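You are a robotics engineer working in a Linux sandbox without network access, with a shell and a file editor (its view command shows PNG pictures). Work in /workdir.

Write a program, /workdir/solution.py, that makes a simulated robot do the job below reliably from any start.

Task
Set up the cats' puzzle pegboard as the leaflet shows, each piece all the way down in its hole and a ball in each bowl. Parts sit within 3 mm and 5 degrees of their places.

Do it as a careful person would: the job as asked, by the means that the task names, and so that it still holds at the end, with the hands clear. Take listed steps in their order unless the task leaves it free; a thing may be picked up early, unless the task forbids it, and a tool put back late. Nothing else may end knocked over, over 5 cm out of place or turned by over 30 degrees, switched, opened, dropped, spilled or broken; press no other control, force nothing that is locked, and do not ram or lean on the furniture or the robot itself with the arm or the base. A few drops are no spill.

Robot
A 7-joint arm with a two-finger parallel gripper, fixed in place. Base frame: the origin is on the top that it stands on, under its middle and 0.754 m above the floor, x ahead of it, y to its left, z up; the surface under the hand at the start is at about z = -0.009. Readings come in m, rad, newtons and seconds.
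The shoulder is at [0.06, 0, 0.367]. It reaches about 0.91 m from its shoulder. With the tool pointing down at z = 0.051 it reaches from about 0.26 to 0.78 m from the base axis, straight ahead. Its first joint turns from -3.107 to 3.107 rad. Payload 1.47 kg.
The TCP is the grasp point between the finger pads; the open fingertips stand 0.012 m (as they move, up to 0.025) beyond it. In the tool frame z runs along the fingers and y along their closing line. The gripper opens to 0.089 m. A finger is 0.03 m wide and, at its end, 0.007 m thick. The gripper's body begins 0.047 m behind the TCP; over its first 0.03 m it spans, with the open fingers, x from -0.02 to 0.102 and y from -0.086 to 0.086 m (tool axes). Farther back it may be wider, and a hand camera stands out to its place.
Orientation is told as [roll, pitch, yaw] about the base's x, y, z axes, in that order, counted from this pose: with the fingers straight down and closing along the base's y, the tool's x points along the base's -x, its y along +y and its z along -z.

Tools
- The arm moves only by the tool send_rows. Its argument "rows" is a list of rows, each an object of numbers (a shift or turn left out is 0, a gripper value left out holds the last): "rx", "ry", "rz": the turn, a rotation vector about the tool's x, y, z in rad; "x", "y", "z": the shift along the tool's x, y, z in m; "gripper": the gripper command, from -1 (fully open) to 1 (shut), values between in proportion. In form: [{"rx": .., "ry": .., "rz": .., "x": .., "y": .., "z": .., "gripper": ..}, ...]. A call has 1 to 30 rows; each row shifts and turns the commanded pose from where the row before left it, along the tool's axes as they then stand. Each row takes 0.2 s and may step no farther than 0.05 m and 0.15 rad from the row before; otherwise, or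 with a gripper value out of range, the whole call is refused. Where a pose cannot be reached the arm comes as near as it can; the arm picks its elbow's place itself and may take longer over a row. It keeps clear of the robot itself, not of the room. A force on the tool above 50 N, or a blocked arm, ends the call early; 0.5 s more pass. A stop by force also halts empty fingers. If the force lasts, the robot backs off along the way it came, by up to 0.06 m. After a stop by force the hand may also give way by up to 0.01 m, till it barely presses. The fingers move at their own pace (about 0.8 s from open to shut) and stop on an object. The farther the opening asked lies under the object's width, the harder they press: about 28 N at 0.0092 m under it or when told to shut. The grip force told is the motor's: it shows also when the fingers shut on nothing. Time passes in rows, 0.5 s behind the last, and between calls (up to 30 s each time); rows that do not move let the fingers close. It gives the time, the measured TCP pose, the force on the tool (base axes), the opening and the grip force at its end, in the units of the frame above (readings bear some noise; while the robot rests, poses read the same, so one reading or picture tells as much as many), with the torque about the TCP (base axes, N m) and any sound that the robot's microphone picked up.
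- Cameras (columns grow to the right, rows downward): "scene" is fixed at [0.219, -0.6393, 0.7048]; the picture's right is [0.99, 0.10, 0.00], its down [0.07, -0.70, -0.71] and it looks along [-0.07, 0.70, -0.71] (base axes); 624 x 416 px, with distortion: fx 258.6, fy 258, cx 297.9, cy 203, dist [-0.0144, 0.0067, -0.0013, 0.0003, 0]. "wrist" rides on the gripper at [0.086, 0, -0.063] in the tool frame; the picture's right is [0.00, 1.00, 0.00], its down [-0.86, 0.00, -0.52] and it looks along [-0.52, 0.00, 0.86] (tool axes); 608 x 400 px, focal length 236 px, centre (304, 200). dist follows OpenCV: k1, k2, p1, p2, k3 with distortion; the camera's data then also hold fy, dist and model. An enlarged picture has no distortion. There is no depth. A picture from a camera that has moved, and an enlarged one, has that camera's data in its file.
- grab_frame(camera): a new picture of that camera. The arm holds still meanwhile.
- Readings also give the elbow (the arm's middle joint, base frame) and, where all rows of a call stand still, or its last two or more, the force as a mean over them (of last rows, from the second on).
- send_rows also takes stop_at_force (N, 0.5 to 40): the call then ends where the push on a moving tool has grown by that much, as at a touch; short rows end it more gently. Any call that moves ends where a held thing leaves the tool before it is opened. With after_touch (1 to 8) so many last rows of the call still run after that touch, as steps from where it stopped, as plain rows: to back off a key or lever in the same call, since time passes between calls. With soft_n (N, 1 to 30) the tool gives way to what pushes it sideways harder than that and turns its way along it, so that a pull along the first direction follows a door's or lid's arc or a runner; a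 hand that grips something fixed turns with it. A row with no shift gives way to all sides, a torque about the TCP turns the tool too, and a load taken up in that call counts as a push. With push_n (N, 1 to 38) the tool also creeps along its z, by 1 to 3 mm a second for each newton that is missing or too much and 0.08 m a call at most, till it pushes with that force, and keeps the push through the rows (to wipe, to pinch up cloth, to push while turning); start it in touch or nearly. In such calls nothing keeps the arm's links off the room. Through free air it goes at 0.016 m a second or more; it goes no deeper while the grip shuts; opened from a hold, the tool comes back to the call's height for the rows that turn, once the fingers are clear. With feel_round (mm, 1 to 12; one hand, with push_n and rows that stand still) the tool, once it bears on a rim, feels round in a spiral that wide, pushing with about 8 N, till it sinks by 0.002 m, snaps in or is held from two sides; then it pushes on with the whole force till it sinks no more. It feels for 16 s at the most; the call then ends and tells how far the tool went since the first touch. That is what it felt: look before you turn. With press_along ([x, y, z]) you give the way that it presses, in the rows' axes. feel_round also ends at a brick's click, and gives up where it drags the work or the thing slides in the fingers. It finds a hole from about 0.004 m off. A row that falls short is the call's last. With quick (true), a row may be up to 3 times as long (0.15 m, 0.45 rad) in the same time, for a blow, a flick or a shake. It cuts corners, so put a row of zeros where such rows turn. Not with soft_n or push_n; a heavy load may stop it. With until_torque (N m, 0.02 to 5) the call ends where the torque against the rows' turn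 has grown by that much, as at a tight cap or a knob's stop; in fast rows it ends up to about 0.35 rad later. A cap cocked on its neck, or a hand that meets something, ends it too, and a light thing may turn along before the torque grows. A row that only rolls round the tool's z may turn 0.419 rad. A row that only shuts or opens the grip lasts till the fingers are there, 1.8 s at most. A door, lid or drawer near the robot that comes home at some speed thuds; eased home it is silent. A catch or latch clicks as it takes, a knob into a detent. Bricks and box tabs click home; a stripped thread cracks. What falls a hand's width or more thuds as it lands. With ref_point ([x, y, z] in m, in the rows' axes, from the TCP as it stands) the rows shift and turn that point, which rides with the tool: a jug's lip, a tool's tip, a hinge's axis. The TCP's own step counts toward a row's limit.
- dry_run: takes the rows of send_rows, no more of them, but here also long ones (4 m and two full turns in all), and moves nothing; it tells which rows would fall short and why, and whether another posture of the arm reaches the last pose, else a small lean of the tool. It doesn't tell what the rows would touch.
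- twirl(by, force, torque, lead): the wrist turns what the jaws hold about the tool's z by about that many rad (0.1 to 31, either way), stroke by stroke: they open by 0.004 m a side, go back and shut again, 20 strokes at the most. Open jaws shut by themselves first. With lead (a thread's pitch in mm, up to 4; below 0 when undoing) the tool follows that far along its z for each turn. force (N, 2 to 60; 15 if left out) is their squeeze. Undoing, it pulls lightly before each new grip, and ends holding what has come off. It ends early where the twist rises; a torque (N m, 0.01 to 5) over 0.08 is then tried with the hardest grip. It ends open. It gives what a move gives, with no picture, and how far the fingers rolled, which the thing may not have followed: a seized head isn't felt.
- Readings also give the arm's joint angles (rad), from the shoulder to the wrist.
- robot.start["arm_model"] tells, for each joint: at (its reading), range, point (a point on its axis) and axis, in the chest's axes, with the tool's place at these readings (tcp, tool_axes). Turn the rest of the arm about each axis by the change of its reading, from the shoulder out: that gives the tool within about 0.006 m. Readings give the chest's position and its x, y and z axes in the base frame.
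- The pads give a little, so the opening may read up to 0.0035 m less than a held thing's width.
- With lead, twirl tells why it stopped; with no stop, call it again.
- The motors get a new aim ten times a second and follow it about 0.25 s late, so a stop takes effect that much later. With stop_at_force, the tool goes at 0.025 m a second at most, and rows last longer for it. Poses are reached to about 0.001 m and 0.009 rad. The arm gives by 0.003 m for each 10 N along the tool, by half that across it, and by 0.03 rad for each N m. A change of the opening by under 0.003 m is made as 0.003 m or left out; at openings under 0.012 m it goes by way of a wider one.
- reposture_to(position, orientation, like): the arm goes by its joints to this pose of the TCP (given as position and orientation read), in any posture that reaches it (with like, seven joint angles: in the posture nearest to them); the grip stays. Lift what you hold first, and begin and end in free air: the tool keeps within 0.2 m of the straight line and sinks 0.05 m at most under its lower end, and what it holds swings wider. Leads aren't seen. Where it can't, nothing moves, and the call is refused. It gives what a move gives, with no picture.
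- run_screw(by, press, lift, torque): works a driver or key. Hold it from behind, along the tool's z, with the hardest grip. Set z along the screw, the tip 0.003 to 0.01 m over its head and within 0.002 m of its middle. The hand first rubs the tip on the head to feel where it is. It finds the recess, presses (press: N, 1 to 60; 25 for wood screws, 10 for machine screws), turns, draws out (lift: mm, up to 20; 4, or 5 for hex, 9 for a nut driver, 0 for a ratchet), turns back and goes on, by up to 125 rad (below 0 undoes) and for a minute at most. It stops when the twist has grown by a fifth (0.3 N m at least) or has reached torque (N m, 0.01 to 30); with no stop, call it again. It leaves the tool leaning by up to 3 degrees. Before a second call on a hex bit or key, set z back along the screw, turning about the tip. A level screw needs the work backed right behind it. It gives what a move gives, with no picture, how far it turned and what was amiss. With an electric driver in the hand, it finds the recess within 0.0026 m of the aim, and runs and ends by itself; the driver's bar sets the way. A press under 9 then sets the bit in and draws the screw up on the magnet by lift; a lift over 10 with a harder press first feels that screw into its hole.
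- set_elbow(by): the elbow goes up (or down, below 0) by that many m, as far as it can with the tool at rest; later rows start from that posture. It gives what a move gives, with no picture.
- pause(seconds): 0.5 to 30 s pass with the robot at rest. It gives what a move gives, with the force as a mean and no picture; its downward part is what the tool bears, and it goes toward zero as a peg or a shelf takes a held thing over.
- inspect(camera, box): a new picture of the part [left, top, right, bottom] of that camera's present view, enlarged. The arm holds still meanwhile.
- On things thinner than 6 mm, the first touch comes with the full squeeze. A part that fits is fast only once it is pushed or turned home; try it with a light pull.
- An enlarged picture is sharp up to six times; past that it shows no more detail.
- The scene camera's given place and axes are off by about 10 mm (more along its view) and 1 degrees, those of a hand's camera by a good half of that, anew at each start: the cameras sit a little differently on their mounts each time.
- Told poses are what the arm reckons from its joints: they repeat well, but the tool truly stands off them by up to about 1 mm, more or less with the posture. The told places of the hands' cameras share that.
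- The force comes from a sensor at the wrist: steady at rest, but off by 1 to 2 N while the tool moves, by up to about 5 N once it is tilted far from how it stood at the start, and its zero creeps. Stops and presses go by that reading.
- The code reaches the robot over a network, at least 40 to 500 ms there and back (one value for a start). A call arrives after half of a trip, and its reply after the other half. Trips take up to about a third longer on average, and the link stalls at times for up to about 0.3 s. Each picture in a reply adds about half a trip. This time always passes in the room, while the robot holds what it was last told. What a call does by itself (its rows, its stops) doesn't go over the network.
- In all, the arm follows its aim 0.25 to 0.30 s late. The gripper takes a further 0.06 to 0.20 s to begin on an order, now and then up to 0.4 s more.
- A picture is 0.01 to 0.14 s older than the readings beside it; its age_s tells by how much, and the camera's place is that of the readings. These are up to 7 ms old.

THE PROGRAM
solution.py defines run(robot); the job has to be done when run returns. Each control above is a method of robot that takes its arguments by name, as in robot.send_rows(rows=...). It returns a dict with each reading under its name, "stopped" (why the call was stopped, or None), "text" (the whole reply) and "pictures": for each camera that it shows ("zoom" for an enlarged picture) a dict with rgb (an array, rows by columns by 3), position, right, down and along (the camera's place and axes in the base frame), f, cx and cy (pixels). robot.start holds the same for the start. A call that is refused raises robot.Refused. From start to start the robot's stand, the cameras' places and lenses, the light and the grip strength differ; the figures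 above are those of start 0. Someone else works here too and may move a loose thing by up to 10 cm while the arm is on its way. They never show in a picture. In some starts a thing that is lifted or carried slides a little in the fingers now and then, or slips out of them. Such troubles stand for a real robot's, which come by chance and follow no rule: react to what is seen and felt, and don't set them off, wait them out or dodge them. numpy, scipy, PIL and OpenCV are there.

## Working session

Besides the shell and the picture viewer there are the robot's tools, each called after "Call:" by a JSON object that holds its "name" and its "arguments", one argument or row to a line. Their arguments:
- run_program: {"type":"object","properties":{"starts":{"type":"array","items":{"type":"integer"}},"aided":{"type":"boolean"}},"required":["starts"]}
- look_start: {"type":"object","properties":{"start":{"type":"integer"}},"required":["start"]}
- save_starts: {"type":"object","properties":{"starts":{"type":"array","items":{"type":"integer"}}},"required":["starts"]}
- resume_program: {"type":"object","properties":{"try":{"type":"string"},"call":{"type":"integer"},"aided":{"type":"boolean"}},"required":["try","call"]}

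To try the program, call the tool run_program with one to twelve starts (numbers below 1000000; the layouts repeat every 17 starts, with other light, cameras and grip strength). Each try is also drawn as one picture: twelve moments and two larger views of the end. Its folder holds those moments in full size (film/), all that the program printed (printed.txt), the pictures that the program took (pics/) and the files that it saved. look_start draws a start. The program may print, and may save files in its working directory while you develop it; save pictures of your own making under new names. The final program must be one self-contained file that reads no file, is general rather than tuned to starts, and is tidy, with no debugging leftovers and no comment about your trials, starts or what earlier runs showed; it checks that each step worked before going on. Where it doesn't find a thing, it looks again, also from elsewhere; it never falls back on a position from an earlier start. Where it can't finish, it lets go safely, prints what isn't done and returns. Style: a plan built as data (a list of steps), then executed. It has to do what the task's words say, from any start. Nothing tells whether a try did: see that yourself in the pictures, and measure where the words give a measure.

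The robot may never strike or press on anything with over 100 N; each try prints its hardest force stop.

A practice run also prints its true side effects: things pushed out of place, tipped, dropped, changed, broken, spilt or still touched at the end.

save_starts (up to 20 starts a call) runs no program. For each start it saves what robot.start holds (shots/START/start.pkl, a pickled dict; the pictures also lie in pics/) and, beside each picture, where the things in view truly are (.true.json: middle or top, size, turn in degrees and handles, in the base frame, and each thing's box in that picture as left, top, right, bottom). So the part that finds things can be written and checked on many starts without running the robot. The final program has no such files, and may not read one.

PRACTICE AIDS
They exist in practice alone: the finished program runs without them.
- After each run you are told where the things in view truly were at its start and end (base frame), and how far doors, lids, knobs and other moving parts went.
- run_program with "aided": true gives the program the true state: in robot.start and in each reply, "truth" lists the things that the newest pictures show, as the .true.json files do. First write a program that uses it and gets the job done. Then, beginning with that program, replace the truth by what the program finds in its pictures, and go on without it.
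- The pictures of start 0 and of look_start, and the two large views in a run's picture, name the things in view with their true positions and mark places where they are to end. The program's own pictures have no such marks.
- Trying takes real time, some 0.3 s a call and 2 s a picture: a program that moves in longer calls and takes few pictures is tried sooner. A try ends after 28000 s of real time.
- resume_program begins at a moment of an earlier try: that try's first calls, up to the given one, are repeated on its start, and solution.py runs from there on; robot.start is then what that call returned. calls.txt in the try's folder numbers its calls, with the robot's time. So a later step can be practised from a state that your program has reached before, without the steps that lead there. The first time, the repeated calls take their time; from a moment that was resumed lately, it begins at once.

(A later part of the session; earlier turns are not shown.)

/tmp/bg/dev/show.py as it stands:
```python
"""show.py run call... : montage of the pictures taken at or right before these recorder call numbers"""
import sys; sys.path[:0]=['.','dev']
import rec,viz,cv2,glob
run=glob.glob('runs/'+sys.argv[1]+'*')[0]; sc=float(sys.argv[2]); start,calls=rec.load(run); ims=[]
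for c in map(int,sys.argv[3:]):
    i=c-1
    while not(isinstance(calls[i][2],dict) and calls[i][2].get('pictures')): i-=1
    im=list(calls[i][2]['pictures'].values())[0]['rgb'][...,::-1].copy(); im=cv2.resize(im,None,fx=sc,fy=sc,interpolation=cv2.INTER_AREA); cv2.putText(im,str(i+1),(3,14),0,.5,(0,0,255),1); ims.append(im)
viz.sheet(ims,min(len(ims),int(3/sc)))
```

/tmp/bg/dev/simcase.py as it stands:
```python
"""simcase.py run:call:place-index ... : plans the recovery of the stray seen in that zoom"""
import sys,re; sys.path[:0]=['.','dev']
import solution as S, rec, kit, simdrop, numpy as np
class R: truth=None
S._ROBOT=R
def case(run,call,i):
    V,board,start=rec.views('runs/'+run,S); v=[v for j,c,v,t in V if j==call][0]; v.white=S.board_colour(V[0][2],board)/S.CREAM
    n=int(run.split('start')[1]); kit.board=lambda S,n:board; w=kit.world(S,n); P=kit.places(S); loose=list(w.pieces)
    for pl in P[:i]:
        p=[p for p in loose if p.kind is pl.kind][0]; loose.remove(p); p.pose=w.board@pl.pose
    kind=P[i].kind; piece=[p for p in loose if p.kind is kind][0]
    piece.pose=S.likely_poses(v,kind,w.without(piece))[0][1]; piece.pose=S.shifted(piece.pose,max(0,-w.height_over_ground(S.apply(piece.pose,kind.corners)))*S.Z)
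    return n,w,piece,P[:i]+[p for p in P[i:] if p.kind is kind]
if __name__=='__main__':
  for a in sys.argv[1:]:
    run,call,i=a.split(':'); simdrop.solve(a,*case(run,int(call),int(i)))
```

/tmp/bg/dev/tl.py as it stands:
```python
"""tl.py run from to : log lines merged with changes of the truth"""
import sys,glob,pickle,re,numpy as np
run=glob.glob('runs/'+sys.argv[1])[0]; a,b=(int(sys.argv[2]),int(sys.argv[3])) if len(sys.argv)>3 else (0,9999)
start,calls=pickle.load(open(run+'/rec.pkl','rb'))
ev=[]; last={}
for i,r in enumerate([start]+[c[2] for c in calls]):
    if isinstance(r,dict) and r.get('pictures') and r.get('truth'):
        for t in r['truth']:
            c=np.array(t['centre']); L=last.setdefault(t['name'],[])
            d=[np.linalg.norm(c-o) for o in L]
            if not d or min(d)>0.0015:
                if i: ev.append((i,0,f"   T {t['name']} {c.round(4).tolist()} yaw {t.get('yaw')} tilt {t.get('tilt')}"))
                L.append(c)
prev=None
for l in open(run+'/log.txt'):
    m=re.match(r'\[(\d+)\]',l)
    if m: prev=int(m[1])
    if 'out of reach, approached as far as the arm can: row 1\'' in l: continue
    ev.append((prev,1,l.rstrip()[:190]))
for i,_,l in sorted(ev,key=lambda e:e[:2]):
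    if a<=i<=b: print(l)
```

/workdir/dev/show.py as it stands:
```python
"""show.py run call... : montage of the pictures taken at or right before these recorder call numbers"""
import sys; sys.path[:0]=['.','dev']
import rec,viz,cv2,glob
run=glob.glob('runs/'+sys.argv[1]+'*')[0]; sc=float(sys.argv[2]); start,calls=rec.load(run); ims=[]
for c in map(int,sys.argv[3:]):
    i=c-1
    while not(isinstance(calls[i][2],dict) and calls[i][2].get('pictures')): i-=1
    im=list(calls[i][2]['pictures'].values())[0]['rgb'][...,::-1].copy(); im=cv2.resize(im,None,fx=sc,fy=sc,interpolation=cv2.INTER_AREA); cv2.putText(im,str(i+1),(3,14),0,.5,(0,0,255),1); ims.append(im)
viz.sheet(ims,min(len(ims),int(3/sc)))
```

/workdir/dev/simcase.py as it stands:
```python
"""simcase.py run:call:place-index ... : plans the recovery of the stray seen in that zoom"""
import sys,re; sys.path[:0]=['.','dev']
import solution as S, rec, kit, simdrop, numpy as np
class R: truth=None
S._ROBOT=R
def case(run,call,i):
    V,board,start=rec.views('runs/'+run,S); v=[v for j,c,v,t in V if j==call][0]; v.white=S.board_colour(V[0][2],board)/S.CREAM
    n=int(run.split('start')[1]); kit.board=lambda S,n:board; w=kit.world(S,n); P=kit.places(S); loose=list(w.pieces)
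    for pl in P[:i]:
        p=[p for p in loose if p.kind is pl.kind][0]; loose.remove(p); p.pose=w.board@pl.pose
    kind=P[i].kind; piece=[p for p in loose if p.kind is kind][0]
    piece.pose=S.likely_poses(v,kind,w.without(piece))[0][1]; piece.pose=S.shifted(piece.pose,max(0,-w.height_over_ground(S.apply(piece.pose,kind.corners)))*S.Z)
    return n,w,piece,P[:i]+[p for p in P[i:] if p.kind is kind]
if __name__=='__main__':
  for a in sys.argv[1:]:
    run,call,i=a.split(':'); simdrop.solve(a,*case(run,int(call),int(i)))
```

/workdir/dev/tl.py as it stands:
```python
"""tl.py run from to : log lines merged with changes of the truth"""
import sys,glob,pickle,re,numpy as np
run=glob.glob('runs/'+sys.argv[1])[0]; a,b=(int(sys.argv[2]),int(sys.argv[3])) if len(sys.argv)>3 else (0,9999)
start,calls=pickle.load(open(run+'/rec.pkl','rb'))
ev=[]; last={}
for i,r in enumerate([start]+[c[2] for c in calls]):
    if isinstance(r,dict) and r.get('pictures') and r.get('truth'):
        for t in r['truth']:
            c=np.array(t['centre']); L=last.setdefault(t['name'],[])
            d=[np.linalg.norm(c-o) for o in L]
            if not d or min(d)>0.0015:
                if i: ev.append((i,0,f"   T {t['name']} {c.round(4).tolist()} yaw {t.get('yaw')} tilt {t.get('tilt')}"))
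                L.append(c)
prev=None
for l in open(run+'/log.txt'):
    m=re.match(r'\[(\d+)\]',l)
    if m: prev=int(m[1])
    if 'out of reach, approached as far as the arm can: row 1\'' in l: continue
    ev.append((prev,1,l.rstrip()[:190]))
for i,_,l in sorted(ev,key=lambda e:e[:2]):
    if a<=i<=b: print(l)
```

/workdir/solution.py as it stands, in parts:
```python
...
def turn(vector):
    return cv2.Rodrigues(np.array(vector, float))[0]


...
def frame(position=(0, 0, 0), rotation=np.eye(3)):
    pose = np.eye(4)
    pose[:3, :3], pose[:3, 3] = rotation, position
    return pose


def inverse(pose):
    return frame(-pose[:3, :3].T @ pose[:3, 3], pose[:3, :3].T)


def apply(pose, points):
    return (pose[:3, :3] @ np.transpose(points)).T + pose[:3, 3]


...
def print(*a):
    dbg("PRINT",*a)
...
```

Call:
{"name": "run_program", "arguments": {
  "starts": [0,2,4,5,7,10,12,13,15,16],
  "aided": true
}}

```text
start 0: the program ran to its end; ended at 1225 s after 674 calls; force stops 0; side effects: none; picture: runs/022_start0/film.png
truly, at the start (base frame, m): wavy rib middle [0.549, 0.052, 0.019], turned -132.0 degrees; wavy rib middle [0.176, -0.367, 0.019], turned -132.0 degrees; short cone middle [0.067, -0.189, 0.021], turned -132.0 degrees; short cone middle [0.027, -0.234, 0.021], turned -132.0 degrees; short cone middle [-0.013, -0.278, 0.021], turned -132.0 degrees; paw bowl middle [0.462, 0.059, 0.022], turned -132.0 degrees; paw bowl middle [0.479, 0.146, 0.022], turned -132.0 degrees; paw bowl middle [0.563, 0.173, 0.022], turned -132.0 degrees; arched tunnel middle [0.127, -0.323, 0.029], turned -132.0 degrees; tall cone middle [0.114, -0.231, 0.033], turned -132.0 degrees; tall cone middle [0.074, -0.275, 0.033], turned -132.0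 degrees; tall cone middle [0.034, -0.32, 0.033], turned -132.0 degrees; toadstool peg middle [0.404, 0.107, 0.029], turned -132.0 degrees; rattle ball middle [0.379, 0.169, 0.016], turned -132.0 degrees; rattle ball middle [0.42, 0.216, 0.016], turned -132.0 degrees; rattle ball middle [0.461, 0.262, 0.016], turned -132.0 degrees
truly, at the end (base frame, m): wavy rib middle [0.295, 0.036, 0.024], turned -132.0 degrees; wavy rib middle [0.301, -0.076, 0.024], turned -42.0 degrees; short cone middle [0.195, -0.196, 0.026], turned -84.0 degrees; short cone middle [0.248, -0.136, 0.026], turned -155.0 degrees; short cone middle [0.305, -0.133, 0.026], turned -142.0 degrees; paw bowl middle [0.441, -0.041, 0.027], turned 165.0 degrees; paw bowl middle [0.388, -0.1, 0.027], turned -167.0 degrees; paw bowl middle [0.381, 0.013, 0.027], turned -148.0 degrees; arched tunnel middle [0.162, -0.113, 0.034], turned 48.0 degrees; tall cone middle [0.255, -0.249, 0.038], turned -112.0 degrees; tall cone middle [0.308, -0.19, 0.038], turned -67.0 degrees; tall cone middle [0.252, -0.193, 0.038], turned -26.0 degrees; toadstool peg middle [0.328, -0.047, 0.034], turned 91.0 degrees; rattle ball middle [0.381, 0.013, 0.035], turned -166.0 degrees; rattle ball middle [0.441, -0.041, 0.035], turned -169.0 degrees; rattle ball middle [0.388, -0.1, 0.035], turned -154.0 degrees
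[284] PRINT The short cone: it is not in the fingers.
[419] PRINT The toadstool peg: it is not in the fingers.
[541] PRINT The paw bowl: it is not in the fingers.
[674] PRINT unfilled []

start 2: the program ran to its end; ended at 1293 s after 727 calls; force stops 0; side effects: none; picture: runs/022_start2/film.png
truly, at the start (base frame, m): wavy rib middle [0.407, 0.359, 0.025], turned -94.0 degrees; wavy rib middle [0.368, -0.199, 0.025], turned -94.0 degrees; short cone middle [0.172, -0.126, 0.027], turned -94.0 degrees; short cone middle [0.168, -0.186, 0.027], turned -94.0 degrees; short cone middle [0.164, -0.245, 0.027], turned -94.0 degrees; paw bowl middle [0.333, 0.312, 0.028], turned -94.0 degrees; paw bowl middle [0.293, 0.391, 0.028], turned -94.0 degrees; paw bowl middle [0.344, 0.464, 0.028], turned -94.0 degrees; arched tunnel middle [0.303, -0.195, 0.035], turned -94.0 degrees; tall cone middle [0.235, -0.13, 0.039], turned -94.0 degrees; tall cone middle [0.231, -0.19, 0.039], turned -94.0 degrees; tall cone middle [0.227, -0.25, 0.039], turned -94.0 degrees; toadstool peg middle [0.258, 0.314, 0.035], turned -94.0 degrees; rattle ball middle [0.2, 0.348, 0.021], turned -94.0 degrees; rattle ball middle [0.205, 0.41, 0.021], turned -94.0 degrees; rattle ball middle [0.209, 0.472, 0.021], turned -94.0 degrees
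truly, at the end (base frame, m): wavy rib middle [0.215, 0.192, 0.029], turned 86.0 degrees; wavy rib middle [0.29, 0.106, 0.029], turned -4.0 degrees; short cone middle [0.278, -0.053, 0.031], turned -45.0 degrees; short cone middle [0.284, 0.027, 0.031], turned -57.0 degrees; short cone middle [0.326, 0.064, 0.031], turned 117.0 degrees; paw bowl middle [0.372, 0.14, 0.032], turned -106.0 degrees; paw bowl middle [0.297, 0.226, 0.032], turned -109.0 degrees; paw bowl middle [0.377, 0.22, 0.032], turned -117.0 degrees; arched tunnel middle [0.201, -0.008, 0.039], turned -94.0 degrees; tall cone middle [0.358, -0.059, 0.043], turned 25.0 degrees; tall cone middle [0.32, -0.017, 0.043], turned -19.0 degrees; tall cone middle [0.364, 0.021, 0.043], turned -33.0 degrees; toadstool peg middle [0.292, 0.146, 0.039], turned -75.0 degrees; rattle ball middle [0.297, 0.226, 0.04], turned -114.0 degrees; rattle ball middle [0.377, 0.22, 0.04], turned -153.0 degrees; rattle ball middle [0.372, 0.14, 0.04], turned -179.0 degrees
[425] PRINT The short cone: it is not where it was seen.
[519] PRINT The toadstool peg: it is not in the fingers.
[575] PRINT The paw bowl: it is not in the fingers.
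[727] PRINT unfilled []

start 4: the program ran to its end; ended at 1048 s after 647 calls; force stops 0; side effects: none; picture: runs/022_start4/film.png
truly, at the start (base frame, m): wavy rib middle [0.742, -0.389, 0.021], turned 175.0 degrees; wavy rib middle [0.184, -0.34, 0.021], turned 175.0 degrees; short cone middle [0.262, -0.146, 0.023], turned 175.0 degrees; short cone middle [0.202, -0.14, 0.023], turned 175.0 degrees; short cone middle [0.142, -0.135, 0.023], turned 175.0 degrees; paw bowl middle [0.696, -0.314, 0.024], turned 175.0 degrees; paw bowl middle [0.776, -0.276, 0.024], turned 175.0 degrees; paw bowl middle [0.848, -0.328, 0.024], turned 175.0 degrees; arched tunnel middle [0.19, -0.275, 0.031], turned 175.0 degrees; tall cone middle [0.256, -0.208, 0.035], turned 175.0 degrees; tall cone middle [0.196, -0.203, 0.035], turned 175.0 degrees; tall cone middle [0.136, -0.198, 0.035], turned 175.0 degrees; toadstool peg middle [0.7, -0.239, 0.031], turned 175.0 degrees; rattle ball middle [0.735, -0.182, 0.017], turned 175.0 degrees; rattle ball middle [0.797, -0.188, 0.017], turned 175.0 degrees; rattle ball middle [0.859, -0.193, 0.017], turned 175.0 degrees
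truly, at the end (base frame, m): wavy rib middle [0.492, -0.266, 0.025], turned 85.0 degrees; wavy rib middle [0.579, -0.194, 0.025], turned 175.0 degrees; short cone middle [0.449, -0.303, 0.027], turned -64.0 degrees; short cone middle [0.413, -0.259, 0.027], turned 168.0 degrees; short cone middle [0.333, -0.253, 0.027], turned -169.0 degrees; paw bowl middle [0.612, -0.277, 0.028], turned 162.0 degrees; paw bowl middle [0.605, -0.357, 0.028], turned 162.0 degrees; paw bowl middle [0.525, -0.35, 0.028], turned 131.0 degrees; arched tunnel middle [0.38, -0.176, 0.035], turned -5.0 degrees; tall cone middle [0.37, -0.296, 0.039], turned 163.0 degrees; tall cone middle [0.406, -0.339, 0.039], turned -171.0 degrees; tall cone middle [0.326, -0.332, 0.039], turned 29.0 degrees; toadstool peg middle [0.532, -0.27, 0.035], turned 66.0 degrees; rattle ball middle [0.612, -0.277, 0.036], turned 143.0 degrees; rattle ball middle [0.605, -0.357, 0.036], turned 156.0 degrees; rattle ball middle [0.525, -0.35, 0.036], turned -168.0 degrees
[307] PRINT The short cone: it is not in the fingers.
[409] PRINT The toadstool peg: it is not in the fingers.
[464] PRINT The paw bowl: it is not in the fingers.
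[647] PRINT unfilled []

start 5: the program ran to its end; ended at 1449 s after 828 calls; force stops 0; side effects: none; picture: runs/022_start5/film.png
truly, at the start (base frame, m): wavy rib middle [0.669, -0.428, 0.025], turned 176.0 degrees; wavy rib middle [0.111, -0.388, 0.025], turned 176.0 degrees; short cone middle [0.184, -0.193, 0.027], turned 176.0 degrees; short cone middle [0.125, -0.189, 0.027], turned 176.0 degrees; short cone middle [0.065, -0.184, 0.027], turned 176.0 degrees; paw bowl middle [0.622, -0.354, 0.028], turned 176.0 degrees; paw bowl middle [0.701, -0.315, 0.028], turned 176.0 degrees; paw bowl middle [0.774, -0.365, 0.028], turned 176.0 degrees; arched tunnel middle [0.115, -0.323, 0.035], turned 176.0 degrees; tall cone middle [0.18, -0.256, 0.039], turned 176.0 degrees; tall cone middle [0.12, -0.252, 0.039], turned 176.0 degrees; tall cone middle [0.06, -0.247, 0.039], turned 176.0 degrees; toadstool peg middle [0.624, -0.279, 0.035], turned 176.0 degrees; rattle ball middle [0.659, -0.221, 0.021], turned 176.0 degrees; rattle ball middle [0.72, -0.226, 0.021], turned 176.0 degrees; rattle ball middle [0.782, -0.23, 0.021], turned 176.0 degrees
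truly, at the end (base frame, m): wavy rib middle [0.418, -0.31, 0.029], turned 86.0 degrees; wavy rib middle [0.503, -0.236, 0.029], turned 176.0 degrees; short cone middle [0.374, -0.347, 0.031], turned -129.0 degrees; short cone middle [0.337, -0.304, 0.031], turned -100.0 degrees; short cone middle [0.258, -0.299, 0.031], turned 159.0 degrees; paw bowl middle [0.537, -0.318, 0.032], turned 175.0 degrees; paw bowl middle [0.531, -0.398, 0.032], turned 162.0 degrees; paw bowl middle [0.451, -0.393, 0.032], turned 160.0 degrees; arched tunnel middle [0.303, -0.222, 0.039], turned -4.0 degrees; tall cone middle [0.295, -0.341, 0.043], turned 156.0 degrees; tall cone middle [0.252, -0.379, 0.043], turned 27.0 degrees; tall cone middle [0.332, -0.385, 0.043], turned -105.0 degrees; toadstool peg middle [0.457, -0.313, 0.039], turned 27.0 degrees; rattle ball middle [0.537, -0.318, 0.04], turned 163.0 degrees; rattle ball middle [0.531, -0.398, 0.04], turned 166.0 degrees; rattle ball middle [0.451, -0.393, 0.04], turned -51.0 degrees
[517] PRINT The toadstool peg: it is not in the fingers.
[545] PRINT The toadstool peg: it is not where it was seen.
[797] PRINT The rattle ball: it is not in the fingers.
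[828] PRINT unfilled []

start 7: the program ran to its end; ended at 1298 s after 764 calls; force stops 0; side effects: none; picture: runs/022_start7/film.png
truly, at the start (base frame, m): wavy rib middle [0.41, 0.097, 0.022], turned -104.0 degrees; wavy rib middle [0.272, -0.446, 0.022], turned -104.0 degrees; short cone middle [0.093, -0.339, 0.024], turned -104.0 degrees; short cone middle [0.078, -0.397, 0.024], turned -104.0 degrees; short cone middle [0.063, -0.455, 0.024], turned -104.0 degrees; paw bowl middle [0.329, 0.063, 0.025], turned -104.0 degrees; paw bowl middle [0.304, 0.148, 0.025], turned -104.0 degrees; paw bowl middle [0.367, 0.211, 0.025], turned -104.0 degrees; arched tunnel middle [0.209, -0.43, 0.032], turned -104.0 degrees; tall cone middle [0.154, -0.354, 0.036], turned -104.0 degrees; tall cone middle [0.139, -0.412, 0.036], turned -104.0 degrees; tall cone middle [0.124, -0.471, 0.036], turned -104.0 degrees; toadstool peg middle [0.256, 0.079, 0.032], turned -104.0 degrees; rattle ball middle [0.205, 0.123, 0.018], turned -104.0 degrees; rattle ball middle [0.22, 0.183, 0.018], turned -104.0 degrees; rattle ball middle [0.236, 0.243, 0.018], turned -104.0 degrees
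truly, at the end (base frame, m): wavy rib middle [0.191, -0.033, 0.026], turned 76.0 degrees; wavy rib middle [0.249, -0.13, 0.026], turned -14.0 degrees; short cone middle [0.21, -0.286, 0.028], turned -100.0 degrees; short cone middle [0.229, -0.208, 0.028], turned -53.0 degrees; short cone middle [0.278, -0.179, 0.028], turned 151.0 degrees; paw bowl middle [0.336, -0.112, 0.029], turned -110.0 degrees; paw bowl middle [0.278, -0.014, 0.029], turned 51.0 degrees; paw bowl middle [0.356, -0.034, 0.029], turned -146.0 degrees; arched tunnel middle [0.142, -0.227, 0.036], turned -105.0 degrees; tall cone middle [0.258, -0.256, 0.04], turned -36.0 degrees; tall cone middle [0.307, -0.228, 0.04], turned -68.0 degrees; tall cone middle [0.287, -0.305, 0.04], turned 4.0 degrees; toadstool peg middle [0.259, -0.092, 0.036], turned -166.0 degrees; rattle ball middle [0.336, -0.112, 0.037], turned 151.0 degrees; rattle ball middle [0.356, -0.034, 0.037], turned 175.0 degrees; rattle ball middle [0.278, -0.014, 0.037], turned 157.0 degrees
[229] PRINT The tall cone: it is not in the fingers.
[296] PRINT The short cone: it is not in the fingers.
[346] PRINT The short cone: it is not where it was seen.
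[764] PRINT unfilled []

start 10: the program ran to its end; ended at 1504 s after 830 calls; force stops 0; side effects: none; picture: runs/022_start10/film.png
truly, at the start (base frame, m): wavy rib middle [0.355, 0.215, 0.02], turned -86.0 degrees; wavy rib middle [0.392, -0.344, 0.02], turned -86.0 degrees; short cone middle [0.188, -0.297, 0.022], turned -86.0 degrees; short cone middle [0.192, -0.357, 0.022], turned -86.0 degrees; short cone middle [0.196, -0.417, 0.022], turned -86.0 degrees; paw bowl middle [0.289, 0.158, 0.023], turned -86.0 degrees; paw bowl middle [0.239, 0.231, 0.023], turned -86.0 degrees; paw bowl middle [0.279, 0.31, 0.023], turned -86.0 degrees; arched tunnel middle [0.327, -0.348, 0.03], turned -86.0 degrees; tall cone middle [0.251, -0.293, 0.034], turned -86.0 degrees; tall cone middle [0.255, -0.353, 0.034], turned -86.0 degrees; tall cone middle [0.259, -0.413, 0.034], turned -86.0 degrees; toadstool peg middle [0.214, 0.15, 0.03], turned -86.0 degrees; rattle ball middle [0.152, 0.176, 0.017], turned -86.0 degrees; rattle ball middle [0.148, 0.238, 0.017], turned -86.0 degrees; rattle ball middle [0.144, 0.3, 0.017], turned -86.0 degrees
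truly, at the end (base frame, m): wavy rib middle [0.273, -0.052, 0.025], turned -176.0 degrees; wavy rib middle [0.188, 0.023, 0.025], turned -86.0 degrees; short cone middle [0.315, -0.089, 0.027], turned -35.0 degrees; short cone middle [0.283, -0.211, 0.027], turned -106.0 degrees; short cone middle [0.278, -0.131, 0.027], turned -61.0 degrees; paw bowl middle [0.345, 0.074, 0.028], turned -49.0 degrees; paw bowl middle [0.35, -0.006, 0.028], turned -140.0 degrees; paw bowl middle [0.265, 0.069, 0.028], turned 177.0 degrees; arched tunnel middle [0.201, -0.176, 0.035], turned -87.0 degrees; tall cone middle [0.358, -0.126, 0.039], turned -52.0 degrees; tall cone middle [0.363, -0.205, 0.039], turned 89.0 degrees; tall cone middle [0.32, -0.168, 0.039], turned -10.0 degrees; toadstool peg middle [0.27, -0.011, 0.035], turned -14.0 degrees; rattle ball middle [0.35, -0.006, 0.036], turned -70.0 degrees; rattle ball middle [0.345, 0.074, 0.036], turned 118.0 degrees; rattle ball middle [0.265, 0.069, 0.036], turned -69.0 degrees
[524] PRINT The toadstool peg: it is not in the fingers.
[677] PRINT The paw bowl: it is not in the fingers.
[783] PRINT The rattle ball: it is not in the fingers.
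[830] PRINT unfilled []

start 12: the program ran to its end; ended at 2282 s after 1103 calls; force stops 0; side effects: none; picture: runs/022_start12/film.png
truly, at the start (base frame, m): wavy rib middle [0.408, 0.253, 0.023], turned -97.0 degrees; wavy rib middle [0.34, -0.303, 0.023], turned -97.0 degrees; short cone middle [0.149, -0.219, 0.025], turned -97.0 degrees; short cone middle [0.142, -0.279, 0.025], turned -97.0 degrees; short cone middle [0.135, -0.339, 0.025], turned -97.0 degrees; paw bowl middle [0.332, 0.21, 0.026], turned -97.0 degrees; paw bowl middle [0.296, 0.291, 0.026], turned -97.0 degrees; paw bowl middle [0.35, 0.361, 0.026], turned -97.0 degrees; arched tunnel middle [0.276, -0.295, 0.033], turned -97.0 degrees; tall cone middle [0.212, -0.227, 0.037], turned -97.0 degrees; tall cone middle [0.204, -0.287, 0.037], turned -97.0 degrees; tall cone middle [0.197, -0.346, 0.037], turned -97.0 degrees; toadstool peg middle [0.257, 0.216, 0.033], turned -97.0 degrees; rattle ball middle [0.201, 0.253, 0.019], turned -97.0 degrees; rattle ball middle [0.209, 0.314, 0.019], turned -97.0 degrees; rattle ball middle [0.216, 0.376, 0.019], turned -97.0 degrees
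truly, at the end (base frame, m): wavy rib middle [0.277, 0.007, 0.027], turned 173.0 degrees; wavy rib middle [0.207, 0.096, 0.027], turned 83.0 degrees; short cone middle [0.312, -0.038, 0.029], turned -83.0 degrees; short cone middle [0.258, -0.152, 0.029], turned -6.0 degrees; short cone middle [0.268, -0.072, 0.029], turned -98.0 degrees; paw bowl middle [0.362, 0.037, 0.03], turned -107.0 degrees; paw bowl middle [0.291, 0.126, 0.03], turned -169.0 degrees; paw bowl middle [0.371, 0.116, 0.03], turned -127.0 degrees; arched tunnel middle [0.133, 0.076, 0.021], turned -94.0 degrees; tall cone middle [0.347, -0.082, 0.041], turned -50.0 degrees; tall cone middle [0.303, -0.117, 0.041], turned -28.0 degrees; tall cone middle [0.338, -0.161, 0.041], turned -60.0 degrees; toadstool peg middle [0.282, 0.046, 0.037], turned -43.0 degrees; rattle ball middle [0.371, 0.116, 0.038], turned -138.0 degrees; rattle ball middle [0.362, 0.037, 0.038], turned 145.0 degrees; rattle ball middle [0.291, 0.126, 0.038], turned -159.0 degrees
[843] PRINT The toadstool peg: it is not in the fingers.
[922] PRINT The paw bowl: it is not in the fingers.
[1068] PRINT The rattle ball: it is not in the fingers.
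[1103] PRINT unfilled ['arched tunnel at column 7, row 1']

start 13: the program ran to its end; ended at 831 s after 587 calls; force stops 0; side effects: none; picture: runs/022_start13/film.png
truly, at the start (base frame, m): wavy rib middle [0.415, -0.669, 0.02], turned 150.0 degrees; wavy rib middle [-0.069, -0.387, 0.02], turned 150.0 degrees; short cone middle [0.083, -0.244, 0.022], turned 150.0 degrees; short cone middle [0.032, -0.214, 0.022], turned 150.0 degrees; short cone middle [-0.02, -0.184, 0.022], turned 150.0 degrees; paw bowl middle [0.405, -0.582, 0.023], turned 150.0 degrees; paw bowl middle [0.493, -0.581, 0.023], turned 150.0 degrees; paw bowl middle [0.536, -0.659, 0.023], turned 150.0 degrees; arched tunnel middle [-0.036, -0.33, 0.03], turned 150.0 degrees; tall cone middle [0.052, -0.298, 0.034], turned 150.0 degrees; tall cone middle [0.0, -0.268, 0.034], turned 150.0 degrees; tall cone middle [-0.052, -0.238, 0.034], turned 150.0 degrees; toadstool peg middle [0.44, -0.516, 0.03], turned 150.0 degrees; rattle ball middle [0.496, -0.479, 0.016], turned 150.0 degrees; rattle ball middle [0.55, -0.51, 0.016], turned 150.0 degrees; rattle ball middle [0.603, -0.541, 0.016], turned 150.0 degrees
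truly, at the end (base frame, m): wavy rib middle [0.24, -0.452, 0.024], turned 60.0 degrees; wavy rib middle [0.35, -0.423, 0.024], turned 150.0 degrees; short cone middle [0.186, -0.466, 0.026], turned -96.0 degrees; short cone middle [0.171, -0.411, 0.026], turned 97.0 degrees; short cone middle [0.102, -0.371, 0.026], turned -111.0 degrees; paw bowl middle [0.344, -0.512, 0.027], turned 148.0 degrees; paw bowl middle [0.304, -0.581, 0.027], turned 135.0 degrees; paw bowl middle [0.235, -0.54, 0.027], turned 132.0 degrees; arched tunnel middle [0.177, -0.322, 0.034], turned 150.0 degrees; tall cone middle [0.062, -0.44, 0.038], turned 107.0 degrees; tall cone middle [0.131, -0.48, 0.038], turned 99.0 degrees; tall cone middle [0.116, -0.425, 0.038], turned 168.0 degrees; toadstool peg middle [0.275, -0.472, 0.034], turned -83.0 degrees; rattle ball middle [0.344, -0.512, 0.035], turned -151.0 degrees; rattle ball middle [0.304, -0.581, 0.035], turned 109.0 degrees; rattle ball middle [0.235, -0.54, 0.035], turned 135.0 degrees
[337] PRINT The short cone: it is not in the fingers.
[384] PRINT The toadstool peg: it is not in the fingers.
[556] PRINT The rattle ball: it is not in the fingers.
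[587] PRINT unfilled []

start 15: the program ran to its end; ended at 1034 s after 589 calls; force stops 0; side effects: none; picture: runs/022_start15/film.png
truly, at the start (base frame, m): wavy rib middle [0.563, -0.029, 0.022], turned -140.0 degrees; wavy rib middle [0.132, -0.386, 0.022], turned -140.0 degrees; short cone middle [0.05, -0.194, 0.024], turned -140.0 degrees; short cone middle [0.004, -0.232, 0.024], turned -140.0 degrees; short cone middle [-0.042, -0.27, 0.024], turned -140.0 degrees; paw bowl middle [0.478, -0.008, 0.025], turned -140.0 degrees; paw bowl middle [0.508, 0.075, 0.025], turned -140.0 degrees; paw bowl middle [0.595, 0.089, 0.025], turned -140.0 degrees; arched tunnel middle [0.09, -0.336, 0.032], turned -140.0 degrees; tall cone middle [0.09, -0.242, 0.036], turned -140.0 degrees; tall cone middle [0.044, -0.281, 0.036], turned -140.0 degrees; tall cone middle [-0.002, -0.319, 0.036], turned -140.0 degrees; toadstool peg middle [0.428, 0.047, 0.032], turned -140.0 degrees; rattle ball middle [0.413, 0.113, 0.018], turned -140.0 degrees; rattle ball middle [0.461, 0.152, 0.018], turned -140.0 degrees; rattle ball middle [0.508, 0.192, 0.018], turned -140.0 degrees
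truly, at the end (base frame, m): wavy rib middle [0.31, -0.006, 0.026], turned -140.0 degrees; wavy rib middle [0.3, -0.119, 0.026], turned -50.0 degrees; short cone middle [0.081, -0.205, 0.012], turned -34.0 degrees; short cone middle [0.238, -0.17, 0.028], turned -81.0 degrees; short cone middle [0.294, -0.174, 0.028], turned -111.0 degrees; paw bowl middle [0.392, -0.042, 0.029], turned -147.0 degrees; paw bowl middle [0.443, -0.103, 0.029], turned -165.0 degrees; paw bowl middle [0.381, -0.154, 0.029], turned -33.0 degrees; arched tunnel middle [0.156, -0.134, 0.036], turned 40.0 degrees; tall cone middle [0.227, -0.282, 0.04], turned -177.0 degrees; tall cone middle [0.233, -0.226, 0.04], turned -69.0 degrees; tall cone middle [0.289, -0.231, 0.04], turned -81.0 degrees; toadstool peg middle [0.33, -0.093, 0.036], turned -121.0 degrees; rattle ball middle [0.443, -0.103, 0.037], turned -129.0 degrees; rattle ball middle [0.381, -0.154, 0.037], turned 174.0 degrees; rattle ball middle [0.392, -0.042, 0.037], turned -145.0 degrees
[336] PRINT The short cone: it is not in the fingers.
[383] PRINT FAILED short cone at column 8, row 3
[472] PRINT The paw bowl: it is not in the fingers.
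[589] PRINT unfilled ['short cone at column 8, row 3']

start 16: the program ran to its end; ended at 1331 s after 902 calls; force stops 0; side effects: kit puzzle ball on the floor; picture: runs/022_start16/film.png
truly, at the start (base frame, m): wavy rib middle [0.427, -0.687, 0.025], turned 149.0 degrees; wavy rib middle [-0.054, -0.4, 0.025], turned 149.0 degrees; short cone middle [0.099, -0.259, 0.027], turned 149.0 degrees; short cone middle [0.048, -0.228, 0.027], turned 149.0 degrees; short cone middle [-0.004, -0.197, 0.027], turned 149.0 degrees; paw bowl middle [0.418, -0.6, 0.028], turned 149.0 degrees; paw bowl middle [0.506, -0.6, 0.028], turned 149.0 degrees; paw bowl middle [0.548, -0.678, 0.028], turned 149.0 degrees; arched tunnel middle [-0.021, -0.344, 0.035], turned 149.0 degrees; tall cone middle [0.067, -0.313, 0.039], turned 149.0 degrees; tall cone middle [0.016, -0.282, 0.039], turned 149.0 degrees; tall cone middle [-0.036, -0.252, 0.039], turned 149.0 degrees; toadstool peg middle [0.454, -0.534, 0.035], turned 149.0 degrees; rattle ball middle [0.51, -0.498, 0.021], turned 149.0 degrees; rattle ball middle [0.563, -0.529, 0.021], turned 149.0 degrees; rattle ball middle [0.617, -0.561, 0.021], turned 149.0 degrees
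truly, at the end (base frame, m): wavy rib middle [0.255, -0.469, 0.029], turned 59.0 degrees; wavy rib middle [0.364, -0.44, 0.029], turned 149.0 degrees; short cone middle [0.186, -0.427, 0.031], turned -143.0 degrees; short cone middle [0.2, -0.483, 0.031], turned -160.0 degrees; short cone middle [0.117, -0.387, 0.031], turned 146.0 degrees; paw bowl middle [0.358, -0.53, 0.032], turned 130.0 degrees; paw bowl middle [0.317, -0.598, 0.032], turned 135.0 degrees; paw bowl middle [0.248, -0.558, 0.032], turned 118.0 degrees; arched tunnel middle [0.193, -0.339, 0.039], turned -31.0 degrees; tall cone middle [0.131, -0.441, 0.043], turned 156.0 degrees; tall cone middle [0.076, -0.455, 0.043], turned 172.0 degrees; tall cone middle [0.145, -0.497, 0.043], turned 149.0 degrees; toadstool peg middle [0.289, -0.489, 0.039], turned -177.0 degrees; rattle ball middle [0.358, -0.53, 0.04], turned 155.0 degrees; rattle ball middle [0.317, -0.598, 0.04], turned 120.0 degrees; puzzle pegboard middle [0.241, -0.453, 0.013], turned 149.0 degrees
[447] PRINT The paw bowl: it is not in the fingers.
[554] PRINT The rattle ball: it is not in the fingers.
[899] PRINT FAILED rattle ball at column 3, row 5
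[902] PRINT unfilled ['rattle ball at column 3, row 5']
```

```bash
cd /workdir; grep -c DROPPED runs/022_*/log.txt | tr '\n' ' '; echo; F='    at|>>|gripped|rests|refused|holes|dry'; python dev/tl.py 022_start12 40 330 | grep -vE "$F" | cut -c1-160 | head -24; echo; python dev/tl.py 022_start15 330 383 | grep -vE "$F" | cut -c1-160 | head -20; echo;  python dev/tl.py 022_start16 545 899 | grep -vE "$F" | cut -c1-160 | head -12; grep -c . /tmp/bg/out.txt; grep -v ^OK /tmp/bg/out.txt | cut -c1-200
```

```text
runs/022_start0/log.txt:4 runs/022_start10/log.txt:7 runs/022_start12/log.txt:7 runs/022_start13/log.txt:5 runs/022_start15/log.txt:4 runs/022_start16/log.txt:6 runs/022_start2/log.txt:5 runs/022_start4/log.txt:5 runs/022_start5/log.txt:6 runs/022_start7/log.txt:3 
[40] calibrate [-0.0022 -0.0033 -0.0056 -0.0003  0.0046  0.005   0.275  -0.0132  0.019  -1.6831] [38, 39, 34, 40, 33] 0.193
[45] calibrate [-0.002  -0.0035 -0.0053 -0.0012  0.0032  0.0079  0.275  -0.0131  0.0187 -1.6862] [38, 39, 34, 40, 33, 39] 0.196
[53] calibrate [-0.0022 -0.004  -0.0055 -0.0036  0.0036  0.0124  0.275  -0.0131  0.0188 -1.6905] [38, 39, 34, 40, 33, 39, 21, 19] 0.219
[85] transfer arched tunnel cost [1.59 0.16 0.57] pick [-0.86  0.34  0.05 -0.58 -0.53 -0.84] drop [-0.88  0.19  0.06  0.57  0.54  2.33]
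[90] measure arched tunnel 0.99 [0.3 0.3 0. ] 0.0 h -0.4 | err [ 0.5 -0.7 -0.2] tilt 0/0
[96] DROPPED arched tunnel 8 42
[96] setback it is not in the fingers
[96] forget arched tunnel [ 0.264 -0.26   0.096]
[98] PRINT The arched tunnel: it is not in the fingers.
   T arched tunnel [0.296, -0.239, 0.022] yaw -75.0 tilt 90
[106] any arched tunnel [(0.92, 0.0), (0.91, 0.01), (0.7, -0.0), (0.64, 0.02), (0.63, -0.01)]
[107] any arched tunnel [(0.31, 1.0), (0.3, 1.0), (0.27, 0.89), (0.19, -0.74), (0.19, -0.3)]
[108] any arched tunnel [(0.27, 0.99), (0.25, 1.0), (0.24, 1.0), (0.23, 1.0), (0.2, 0.96)]
[109] any arched tunnel [(0.45, 0.25), (0.41, -0.26), (0.37, 0.17), (0.36, 0.53), (0.36, -0.25)]
[113] any arched tunnel [(0.91, 0.01), (0.9, 0.01), (0.89, 0.02), (0.89, 0.01), (0.85, 0.03)]
[117] any arched tunnel [(0.91, 0.0), (0.91, 0.0), (0.59, -0.01), (0.51, -0.02), (0.44, 0.13)]
[121] any arched tunnel [(0.93, -0.0), (0.79, -0.0), (0.73, -0.0), (0.59, -0.06), (0.58, -0.01)]
[121] found arched tunnel [0.92 0.91 0.91 0.86] | err [ 0.5 -0.7 -0.8] tilt 90/90
[122] transfer arched tunnel cost [3.   0.09 0.02] pick [-0.73  0.35  0.04  0.01  0.   -0.58] drop [ 0.19  0.25  0.06  0.    0.   -1.76]
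[127] measure arched tunnel 0.89 [-0.4  0.1 -2.3] 0.007 h -2.6 | err [ 0.1 -0.7 -1.2] tilt 90/90
   T arched tunnel [0.281, 0.046, 0.065] yaw -90.0 tilt 90
[134] sight [ 0.7 -0.9 -0.3] [-0.2 -0.5  0.4] 0.86 | err [-0.1  0.7 -2.1] tilt 90/90
   T arched tunnel [0.283, 0.045, 0.039] yaw -89.0 tilt 90
[141] measure arched tunnel 0.82 [ 0.8 -2.6  1. ] 0.023 h -2.5 | err [ 0.  -0.8  0.8] tilt 90/90

[334] DROPPED short cone 6 16
[334] setback it is not in the fingers
[334] forget short cone [ 0.12  -0.213  0.056]
[336] PRINT The short cone: it is not in the fingers.
   T short cone [0.081, -0.205, 0.012] yaw -34.0 tilt 90
[366] any short cone [(1.0, -0.51), (0.99, -0.53), (0.99, -0.52), (0.97, -0.37), (0.96, -0.41)]
[367] any short cone []
[371] any short cone [(0.99, 0.03), (0.97, 0.02), (0.97, 0.02), (0.96, 0.01), (0.94, -0.58)]
[375] any short cone [(0.99, 0.02), (0.99, 0.04), (0.98, 0.02), (0.98, 0.03), (0.97, 0.03)]
[379] any short cone [(1.0, -0.08), (1.0, -0.07), (1.0, -0.06), (0.99, -0.08), (0.81, 0.48)]
[379] found short cone [0.99 0.99 0.97 0.97] | err [-0.2  0.5  0.3] tilt 90/90
[383] PRINT FAILED short cone at column 8, row 3

[546] measure rattle ball 1.0 [ 0.1  0.8 -1.1] 0.0 h 1.2 | err [-0.2  0.1 -0.5] tilt 0/0
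[552] DROPPED rattle ball 4 13
[552] setback it is not in the fingers
[552] forget rattle ball [ 0.433 -0.517  0.072]
[554] PRINT The rattle ball: it is not in the fingers.
   T rattle ball [0.708, 0.99, -0.734] yaw 155.0 tilt 31
[562] any rattle ball [(0.0, 1.0), (0.0, 1.0)]
[563] any rattle ball [(0.0, 1.0), (0.0, 1.0)]
[564] any rattle ball []
[568] any rattle ball [(0.0, 1.0), (0.0, 1.0)]
[569] any rattle ball [(0.0, 1.0), (0.0, 1.0)]
[570] any rattle ball [(0.0, 1.0), (0.0, 1.0)]
120
FAIL 1069 L9 rattle ball t0 at [-102.   42.]: NONE(111s)
FAIL 1118 L15 short cone t90 at [ 174. -145.]: NONE(14s)
```

```bash
cd /workdir && F='gripped|rests|refused|holes|dry|any'; python dev/tl.py 022_start12 142 520 | grep -vE "$F" | cut -c1-150 | awk 'NR<=34'; echo ...;  python dev/tl.py 022_start12 175 560 | grep -E "transfer|setback|other drop|PRINT|forget|found" | cut -c1-150 | head -34; python dev/show.py 022_start15 0.75 365 370 && cp tmp/m.png tmp/a.png && python dev/show.py 022_start16 0.75 545 560 && cp tmp/m.png tmp/b.png
```

```text
[142] transfer arched tunnel cost [3.18 0.15 0.59] pick [ 0.18  0.25  0.05  0.15  0.77 -0.16] drop [-0.67  0.17  0.06 -0.41  0.67 -2.59]
[147] measure arched tunnel 0.97 [-0.2  0.3 -0.7] 0.021 h -0.5 | err [-0.  -0.3  0. ] tilt 90/90
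[150] forget arched tunnel [0.283 0.045 0.039]
[152] PRINT The arched tunnel: it is not in the fingers.
   T arched tunnel [0.27, 0.043, 0.039] yaw -94.0 tilt 90
[173] found arched tunnel [0.87 0.79 0.76 0.71] | err [ 0.4  0.2 -0.7] tilt 90/90
[174] transfer arched tunnel cost [3.18 0.15 0.59] pick [ 0.18  0.24  0.05  0.17  0.76 -0.23] drop [-0.67  0.17  0.06 -0.41  0.67 -2.59]
[178] measure arched tunnel 0.96 [-0.5 -0.2 -0.1] 0.012 h -0.2 | err [-0.1 -0.1 -0. ] tilt 90/90
[182] >> 395.2 ['stopped in row 3: the held thing left the tool; the commanded pose is now the measured one']
[182] forget arched tunnel [0.27  0.043 0.039]
[184] PRINT The arched tunnel: it is not in the fingers.
   T arched tunnel [0.257, 0.043, 0.039] yaw -97.0 tilt 90
[207] found arched tunnel [0.93 0.86 0.82 0.76] | err [ 0.3 -0.6 -1.2] tilt 90/90
[208] transfer arched tunnel cost [3.18 0.09 1.33] pick [ 0.18  0.22  0.05  0.17  0.58 -0.3 ] drop [-0.66  0.17  0.06 -0.49  0.83 -2.61]
[212] measure arched tunnel 0.95 [ 0.5 -0.2  0.5] 0.023 h -0.6 | err [ 0.8 -1.1  0.3] tilt 91/90
[215] >> 490.2 ['stopped in row 1: the held thing left the tool; the commanded pose is now the measured one']
[215] forget arched tunnel [0.258 0.042 0.039]
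[217] PRINT The arched tunnel: it is not in the fingers.
   T arched tunnel [0.242, 0.044, 0.039] yaw -98.0 tilt 90
[237] found arched tunnel [0.86 0.83 0.83 0.75] | err [ 0.1  0.1 -1. ] tilt 91/90
[238] transfer arched tunnel cost [3.18 0.09 1.33] pick [ 0.2   0.21  0.05  0.21  0.59 -0.34] drop [-0.66  0.17  0.06 -0.49  0.83 -2.61]
[242] measure arched tunnel 0.92 [ 0.3 -0.4  0.7] 0.014 h -0.3 | err [ 0.5 -0.1  0.5] tilt 91/90
[244] forget arched tunnel [0.243 0.044 0.039]
[246] PRINT The arched tunnel: it is not in the fingers.
   T arched tunnel [0.231, 0.045, 0.039] yaw -101.0 tilt 90
[271] found arched tunnel [0.86 0.8  0.8  0.76] | err [-0.   0.1 -0.9] tilt 90/90
[272] transfer arched tunnel cost [3.18 0.62 1.75] pick [0.21 0.2  0.05 0.32 0.73 2.74] drop [-0.67  0.17  0.06 -0.41  0.67  0.55]
[276] measure arched tunnel 0.96 [-0.1 -0.3 -0.5] 0.01 h -0.8 | err [-0.1 -0.2 -0.2] tilt 90/90
[278] forget arched tunnel [0.231 0.045 0.039]
[280] PRINT The arched tunnel: it is not in the fingers.
   T arched tunnel [0.219, 0.047, 0.039] yaw -101.0 tilt 90
[301] found arched tunnel [0.86 0.83 0.8  0.77] | err [-0.3  0.  -0.8] tilt 90/90
[302] transfer arched tunnel cost [3.18 0.09 1.33] pick [ 0.23  0.18  0.05  0.25  0.56 -0.42] drop [-0.66  0.17  0.06 -0.49  0.83 -2.61]
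[306] measure arched tunnel 0.94 [ 0.3 -0.2  0. ] 0.02 h -0.5 | err [-0.2 -0.7  0.1] tilt 91/90
...
[182] forget arched tunnel [0.27  0.043 0.039]
[184] PRINT The arched tunnel: it is not in the fingers.
[207] found arched tunnel [0.93 0.86 0.82 0.76] | err [ 0.3 -0.6 -1.2] tilt 90/90
[208] transfer arched tunnel cost [3.18 0.09 1.33] pick [ 0.18  0.22  0.05  0.17  0.58 -0.3 ] drop [-0.66  0.17  0.06 -0.49  0.83 -2.61]
[215] forget arched tunnel [0.258 0.042 0.039]
[217] PRINT The arched tunnel: it is not in the fingers.
[237] found arched tunnel [0.86 0.83 0.83 0.75] | err [ 0.1  0.1 -1. ] tilt 91/90
[238] transfer arched tunnel cost [3.18 0.09 1.33] pick [ 0.2   0.21  0.05  0.21  0.59 -0.34] drop [-0.66  0.17  0.06 -0.49  0.83 -2.61]
[244] forget arched tunnel [0.243 0.044 0.039]
[246] PRINT The arched tunnel: it is not in the fingers.
[271] found arched tunnel [0.86 0.8  0.8  0.76] | err [-0.   0.1 -0.9] tilt 90/90
[272] transfer arched tunnel cost [3.18 0.62 1.75] pick [0.21 0.2  0.05 0.32 0.73 2.74] drop [-0.67  0.17  0.06 -0.41  0.67  0.55]
[278] forget arched tunnel [0.231 0.045 0.039]
[280] PRINT The arched tunnel: it is not in the fingers.
[301] found arched tunnel [0.86 0.83 0.8  0.77] | err [-0.3  0.  -0.8] tilt 90/90
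[302] transfer arched tunnel cost [3.18 0.09 1.33] pick [ 0.23  0.18  0.05  0.25  0.56 -0.42] drop [-0.66  0.17  0.06 -0.49  0.83 -2.61]
[308] forget arched tunnel [0.219 0.046 0.039]
[310] PRINT The arched tunnel: it is not in the fingers.
[330] found arched tunnel [0.91 0.9  0.8  0.75] | err [ 0.8 -0.5 -1.1] tilt 90/90
[331] transfer arched tunnel cost [3.18 1.32 1.  ] pick [0.26 0.17 0.04 0.43 0.85 2.66] drop [-0.68  0.16  0.06 -0.32  0.52  0.56]
[339] forget arched tunnel [0.206 0.048 0.039]
[341] PRINT The arched tunnel: it is not in the fingers.
[364] found arched tunnel [0.78 0.08 0.07 0.01] | err [-373.5 -320.1  -22.5] tilt 52/90
[378] found arched tunnel [0.91 0.88 0.83 0.78] | err [ 0.1 -0.6 -1.2] tilt 90/90
[379] transfer arched tunnel cost [3.18 0.09 1.33] pick [ 0.29  0.16  0.05  0.31  0.53 -0.54] drop [-0.66  0.17  0.06 -0.49  0.83 -2.61]
[386] forget arched tunnel [0.193 0.05  0.039]
[388] PRINT The arched tunnel: it is not in the fingers.
[410] found arched tunnel [0.9  0.86 0.83 0.83] | err [-0.2 -0.1 -0.6] tilt 91/90
[411] transfer arched tunnel cost [3.28 0.09 1.33] pick [ 0.32  0.15  0.06  0.37  0.5  -0.63] drop [-0.64  0.18  0.06 -0.48  0.83 -2.62]
[418] forget arched tunnel [0.181 0.053 0.039]
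[420] PRINT The arched tunnel: it is not in the fingers.
[443] found arched tunnel [0.88 0.87 0.86 0.82] | err [ 0.3  0.2 -0.7] tilt 90/90
[444] transfer arched tunnel cost [3.18 0.58 1.75] pick [0.37 0.14 0.05 0.5  0.61 2.46] drop [-0.67  0.17  0.06 -0.41  0.67  0.55]
[450] forget arched tunnel [0.17  0.057 0.039]
```

```bash
cd /workdir && export OMP_NUM_THREADS=1 OPENBLAS_NUM_THREADS=1; cat > dev/drops.py <<'E'
"""drops.py glob word : where dropped pieces were let go and came to rest, in the board's frame"""
import sys,glob,re,subprocess,numpy as np; sys.path[:0]=['.']
import solution as S
for f in sorted(glob.glob(f'runs/{sys.argv[1]}*/log.txt')):
    L=open(f).read().split('\n'); l=[l for l in L if 'calibrate' in l][-1]; x=np.array(l.split('[')[2].split(']')[0].split(),float); B=S.inverse(S.frame(x[6:9],S.turn(x[9]*S.Z)))
    for i,l in enumerate(L):
        if 'DROPPED' in l and sys.argv[2] in l:
            c=int(l[1:l.index(']')]); p=np.array([x for x in L[i:i+4] if 'forget' in x][0].split('[')[2][:-1].split(),float)
            T=[t for t in subprocess.run(['python','dev/tl.py',f[5:-8],str(c),str(c+60)],capture_output=True,text=True).stdout.split('\n') if ' T ' in t and sys.argv[2] in t]
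            print(f[5:-8],l,(S.apply(B,p)*1e3).round(),'->',(S.apply(B,np.array(eval(T[0][T[0].index('['):T[0].index(']')+1])))*1e3).round() if T else None)
E
python dev/drops.py 02 rattle; python dev/why.py 022_start15:379:8; python -c "
import cv2,numpy as np
cv2.imwrite('tmp/m.png',np.hstack([cv2.imread(f'tmp/{n}.png') for n in 'ab']))"
```

```text
022_start15:379:8
4.3 1143 0.022 29 {'ground': 4.9, 'plate': 4.7, 'leaf': 225.7, 'all': 4.3} pick True
2.6 762 0.022 29 {'ground': 4.6, 'plate': 6.8, 'leaf': 224.6, 'all': 2.6} pick True
2.4 1028 0.022 16 {'ground': 2.4, 'plate': 31.2, 'leaf': 220.0, 'all': 2.4} pick True
2.3 817 0.022 29 {'ground': 4.3, 'plate': 8.8, 'leaf': 223.5, 'all': 2.3} pick True
2.2 1119 0.044 16 {'ground': 2.2, 'plate': 7.3, 'leaf': 239.0, 'all': 4.5} pick True
own 0.010774730317118746 0.001698279022927211 picks [762, 817, 1028, 1119, 1143, 1145, 1146, 1148, 1152] 1182Traceback (most recent call last):
  File "/workdir/dev/drops.py", line 5, in <module>
    L=open(f).read().split('\n'); l=[l for l in L if 'calibrate' in l][-1]; x=np.array(l.split('[')[2].split(']')[0].split(),float); B=S.inverse(S.frame(x[6:9],S.turn(x[9]*S.Z)))
                                    ~~~~~~~~~~~~~~~~~~~~~~~~~~~~~~~~~~^^^^
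IndexError: list index out of range
```

View /workdir/tmp/m.png

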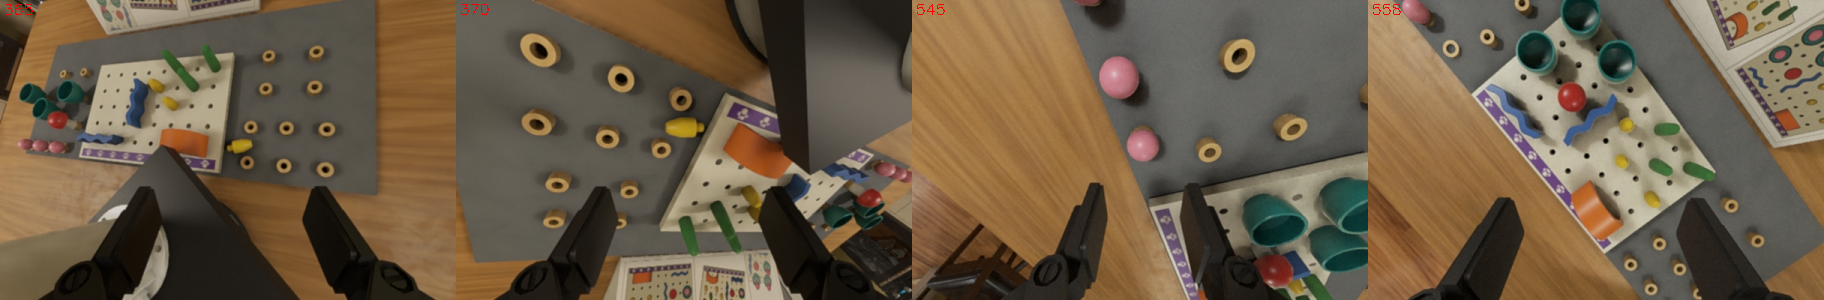

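```bash
cd /workdir && export OMP_NUM_THREADS=1 OPENBLAS_NUM_THREADS=1; python dev/drops.py '02[12]' rattle; python dev/tl.py 022_start15 379 384 | cut -c1-200; sed -n '379,385p' runs/022_start15/calls.txt | cut -c1-100; python dev/simcase.py 022_start15:379:8 022_start15:375:8
```

```text
021_start11 [484] DROPPED rattle ball 0 13 [-237.  -86.   38.] -> [-587. -815. -755.]
021_start16 [497] DROPPED rattle ball 10 13 [-140.   -1.   68.] -> [-140.   -1.   19.]
021_start3 [852] DROPPED rattle ball 0 21 [-359.  -81.   36.] -> [-354.   65.   -2.]
022_start10 [781] DROPPED rattle ball 16 21 [-162.   66.   64.] -> [-230.   62.   -2.]
022_start12 [1066] DROPPED rattle ball 16 24 [-131.   64.   63.] -> [-345. -104.   -2.]
022_start13 [554] DROPPED rattle ball 14 28 [-198.   17.   59.] -> [-219.    4.   -2.]
022_start16 [552] DROPPED rattle ball 4 13 [-198.  -49.   50.] -> [  338. -1484.  -756.]
022_start5 [795] DROPPED rattle ball 8 28 [-271.  -26.   53.] -> [-264.  -29.   -3.]
[379] any short cone [(1.0, -0.08), (1.0, -0.07), (1.0, -0.06), (0.99, -0.08), (0.81, 0.48)]
[379] found short cone [0.99 0.99 0.97 0.97] | err [-0.2  0.5  0.3] tilt 90/90
[383] PRINT FAILED short cone at column 8, row 3
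379 647.1 s send_rows
380 650.3 s reposture_to
381 664.7 s send_rows
382 665.8 s reposture_to
383 671.8 s dry_run
384 675.5 s send_rows
385 675.8 s grab_frame
OK   022_start15:379:8 L15 short cone t94 at [202. -71.]: stop90(5.1,29/30,23s) seat(5.1,60/30,1s)
OK   022_start15:375:8 L15 short cone t89 at [203. -72.]: stop90(5.4,34/30,21s) seat(5.1,60/30,1s)
```

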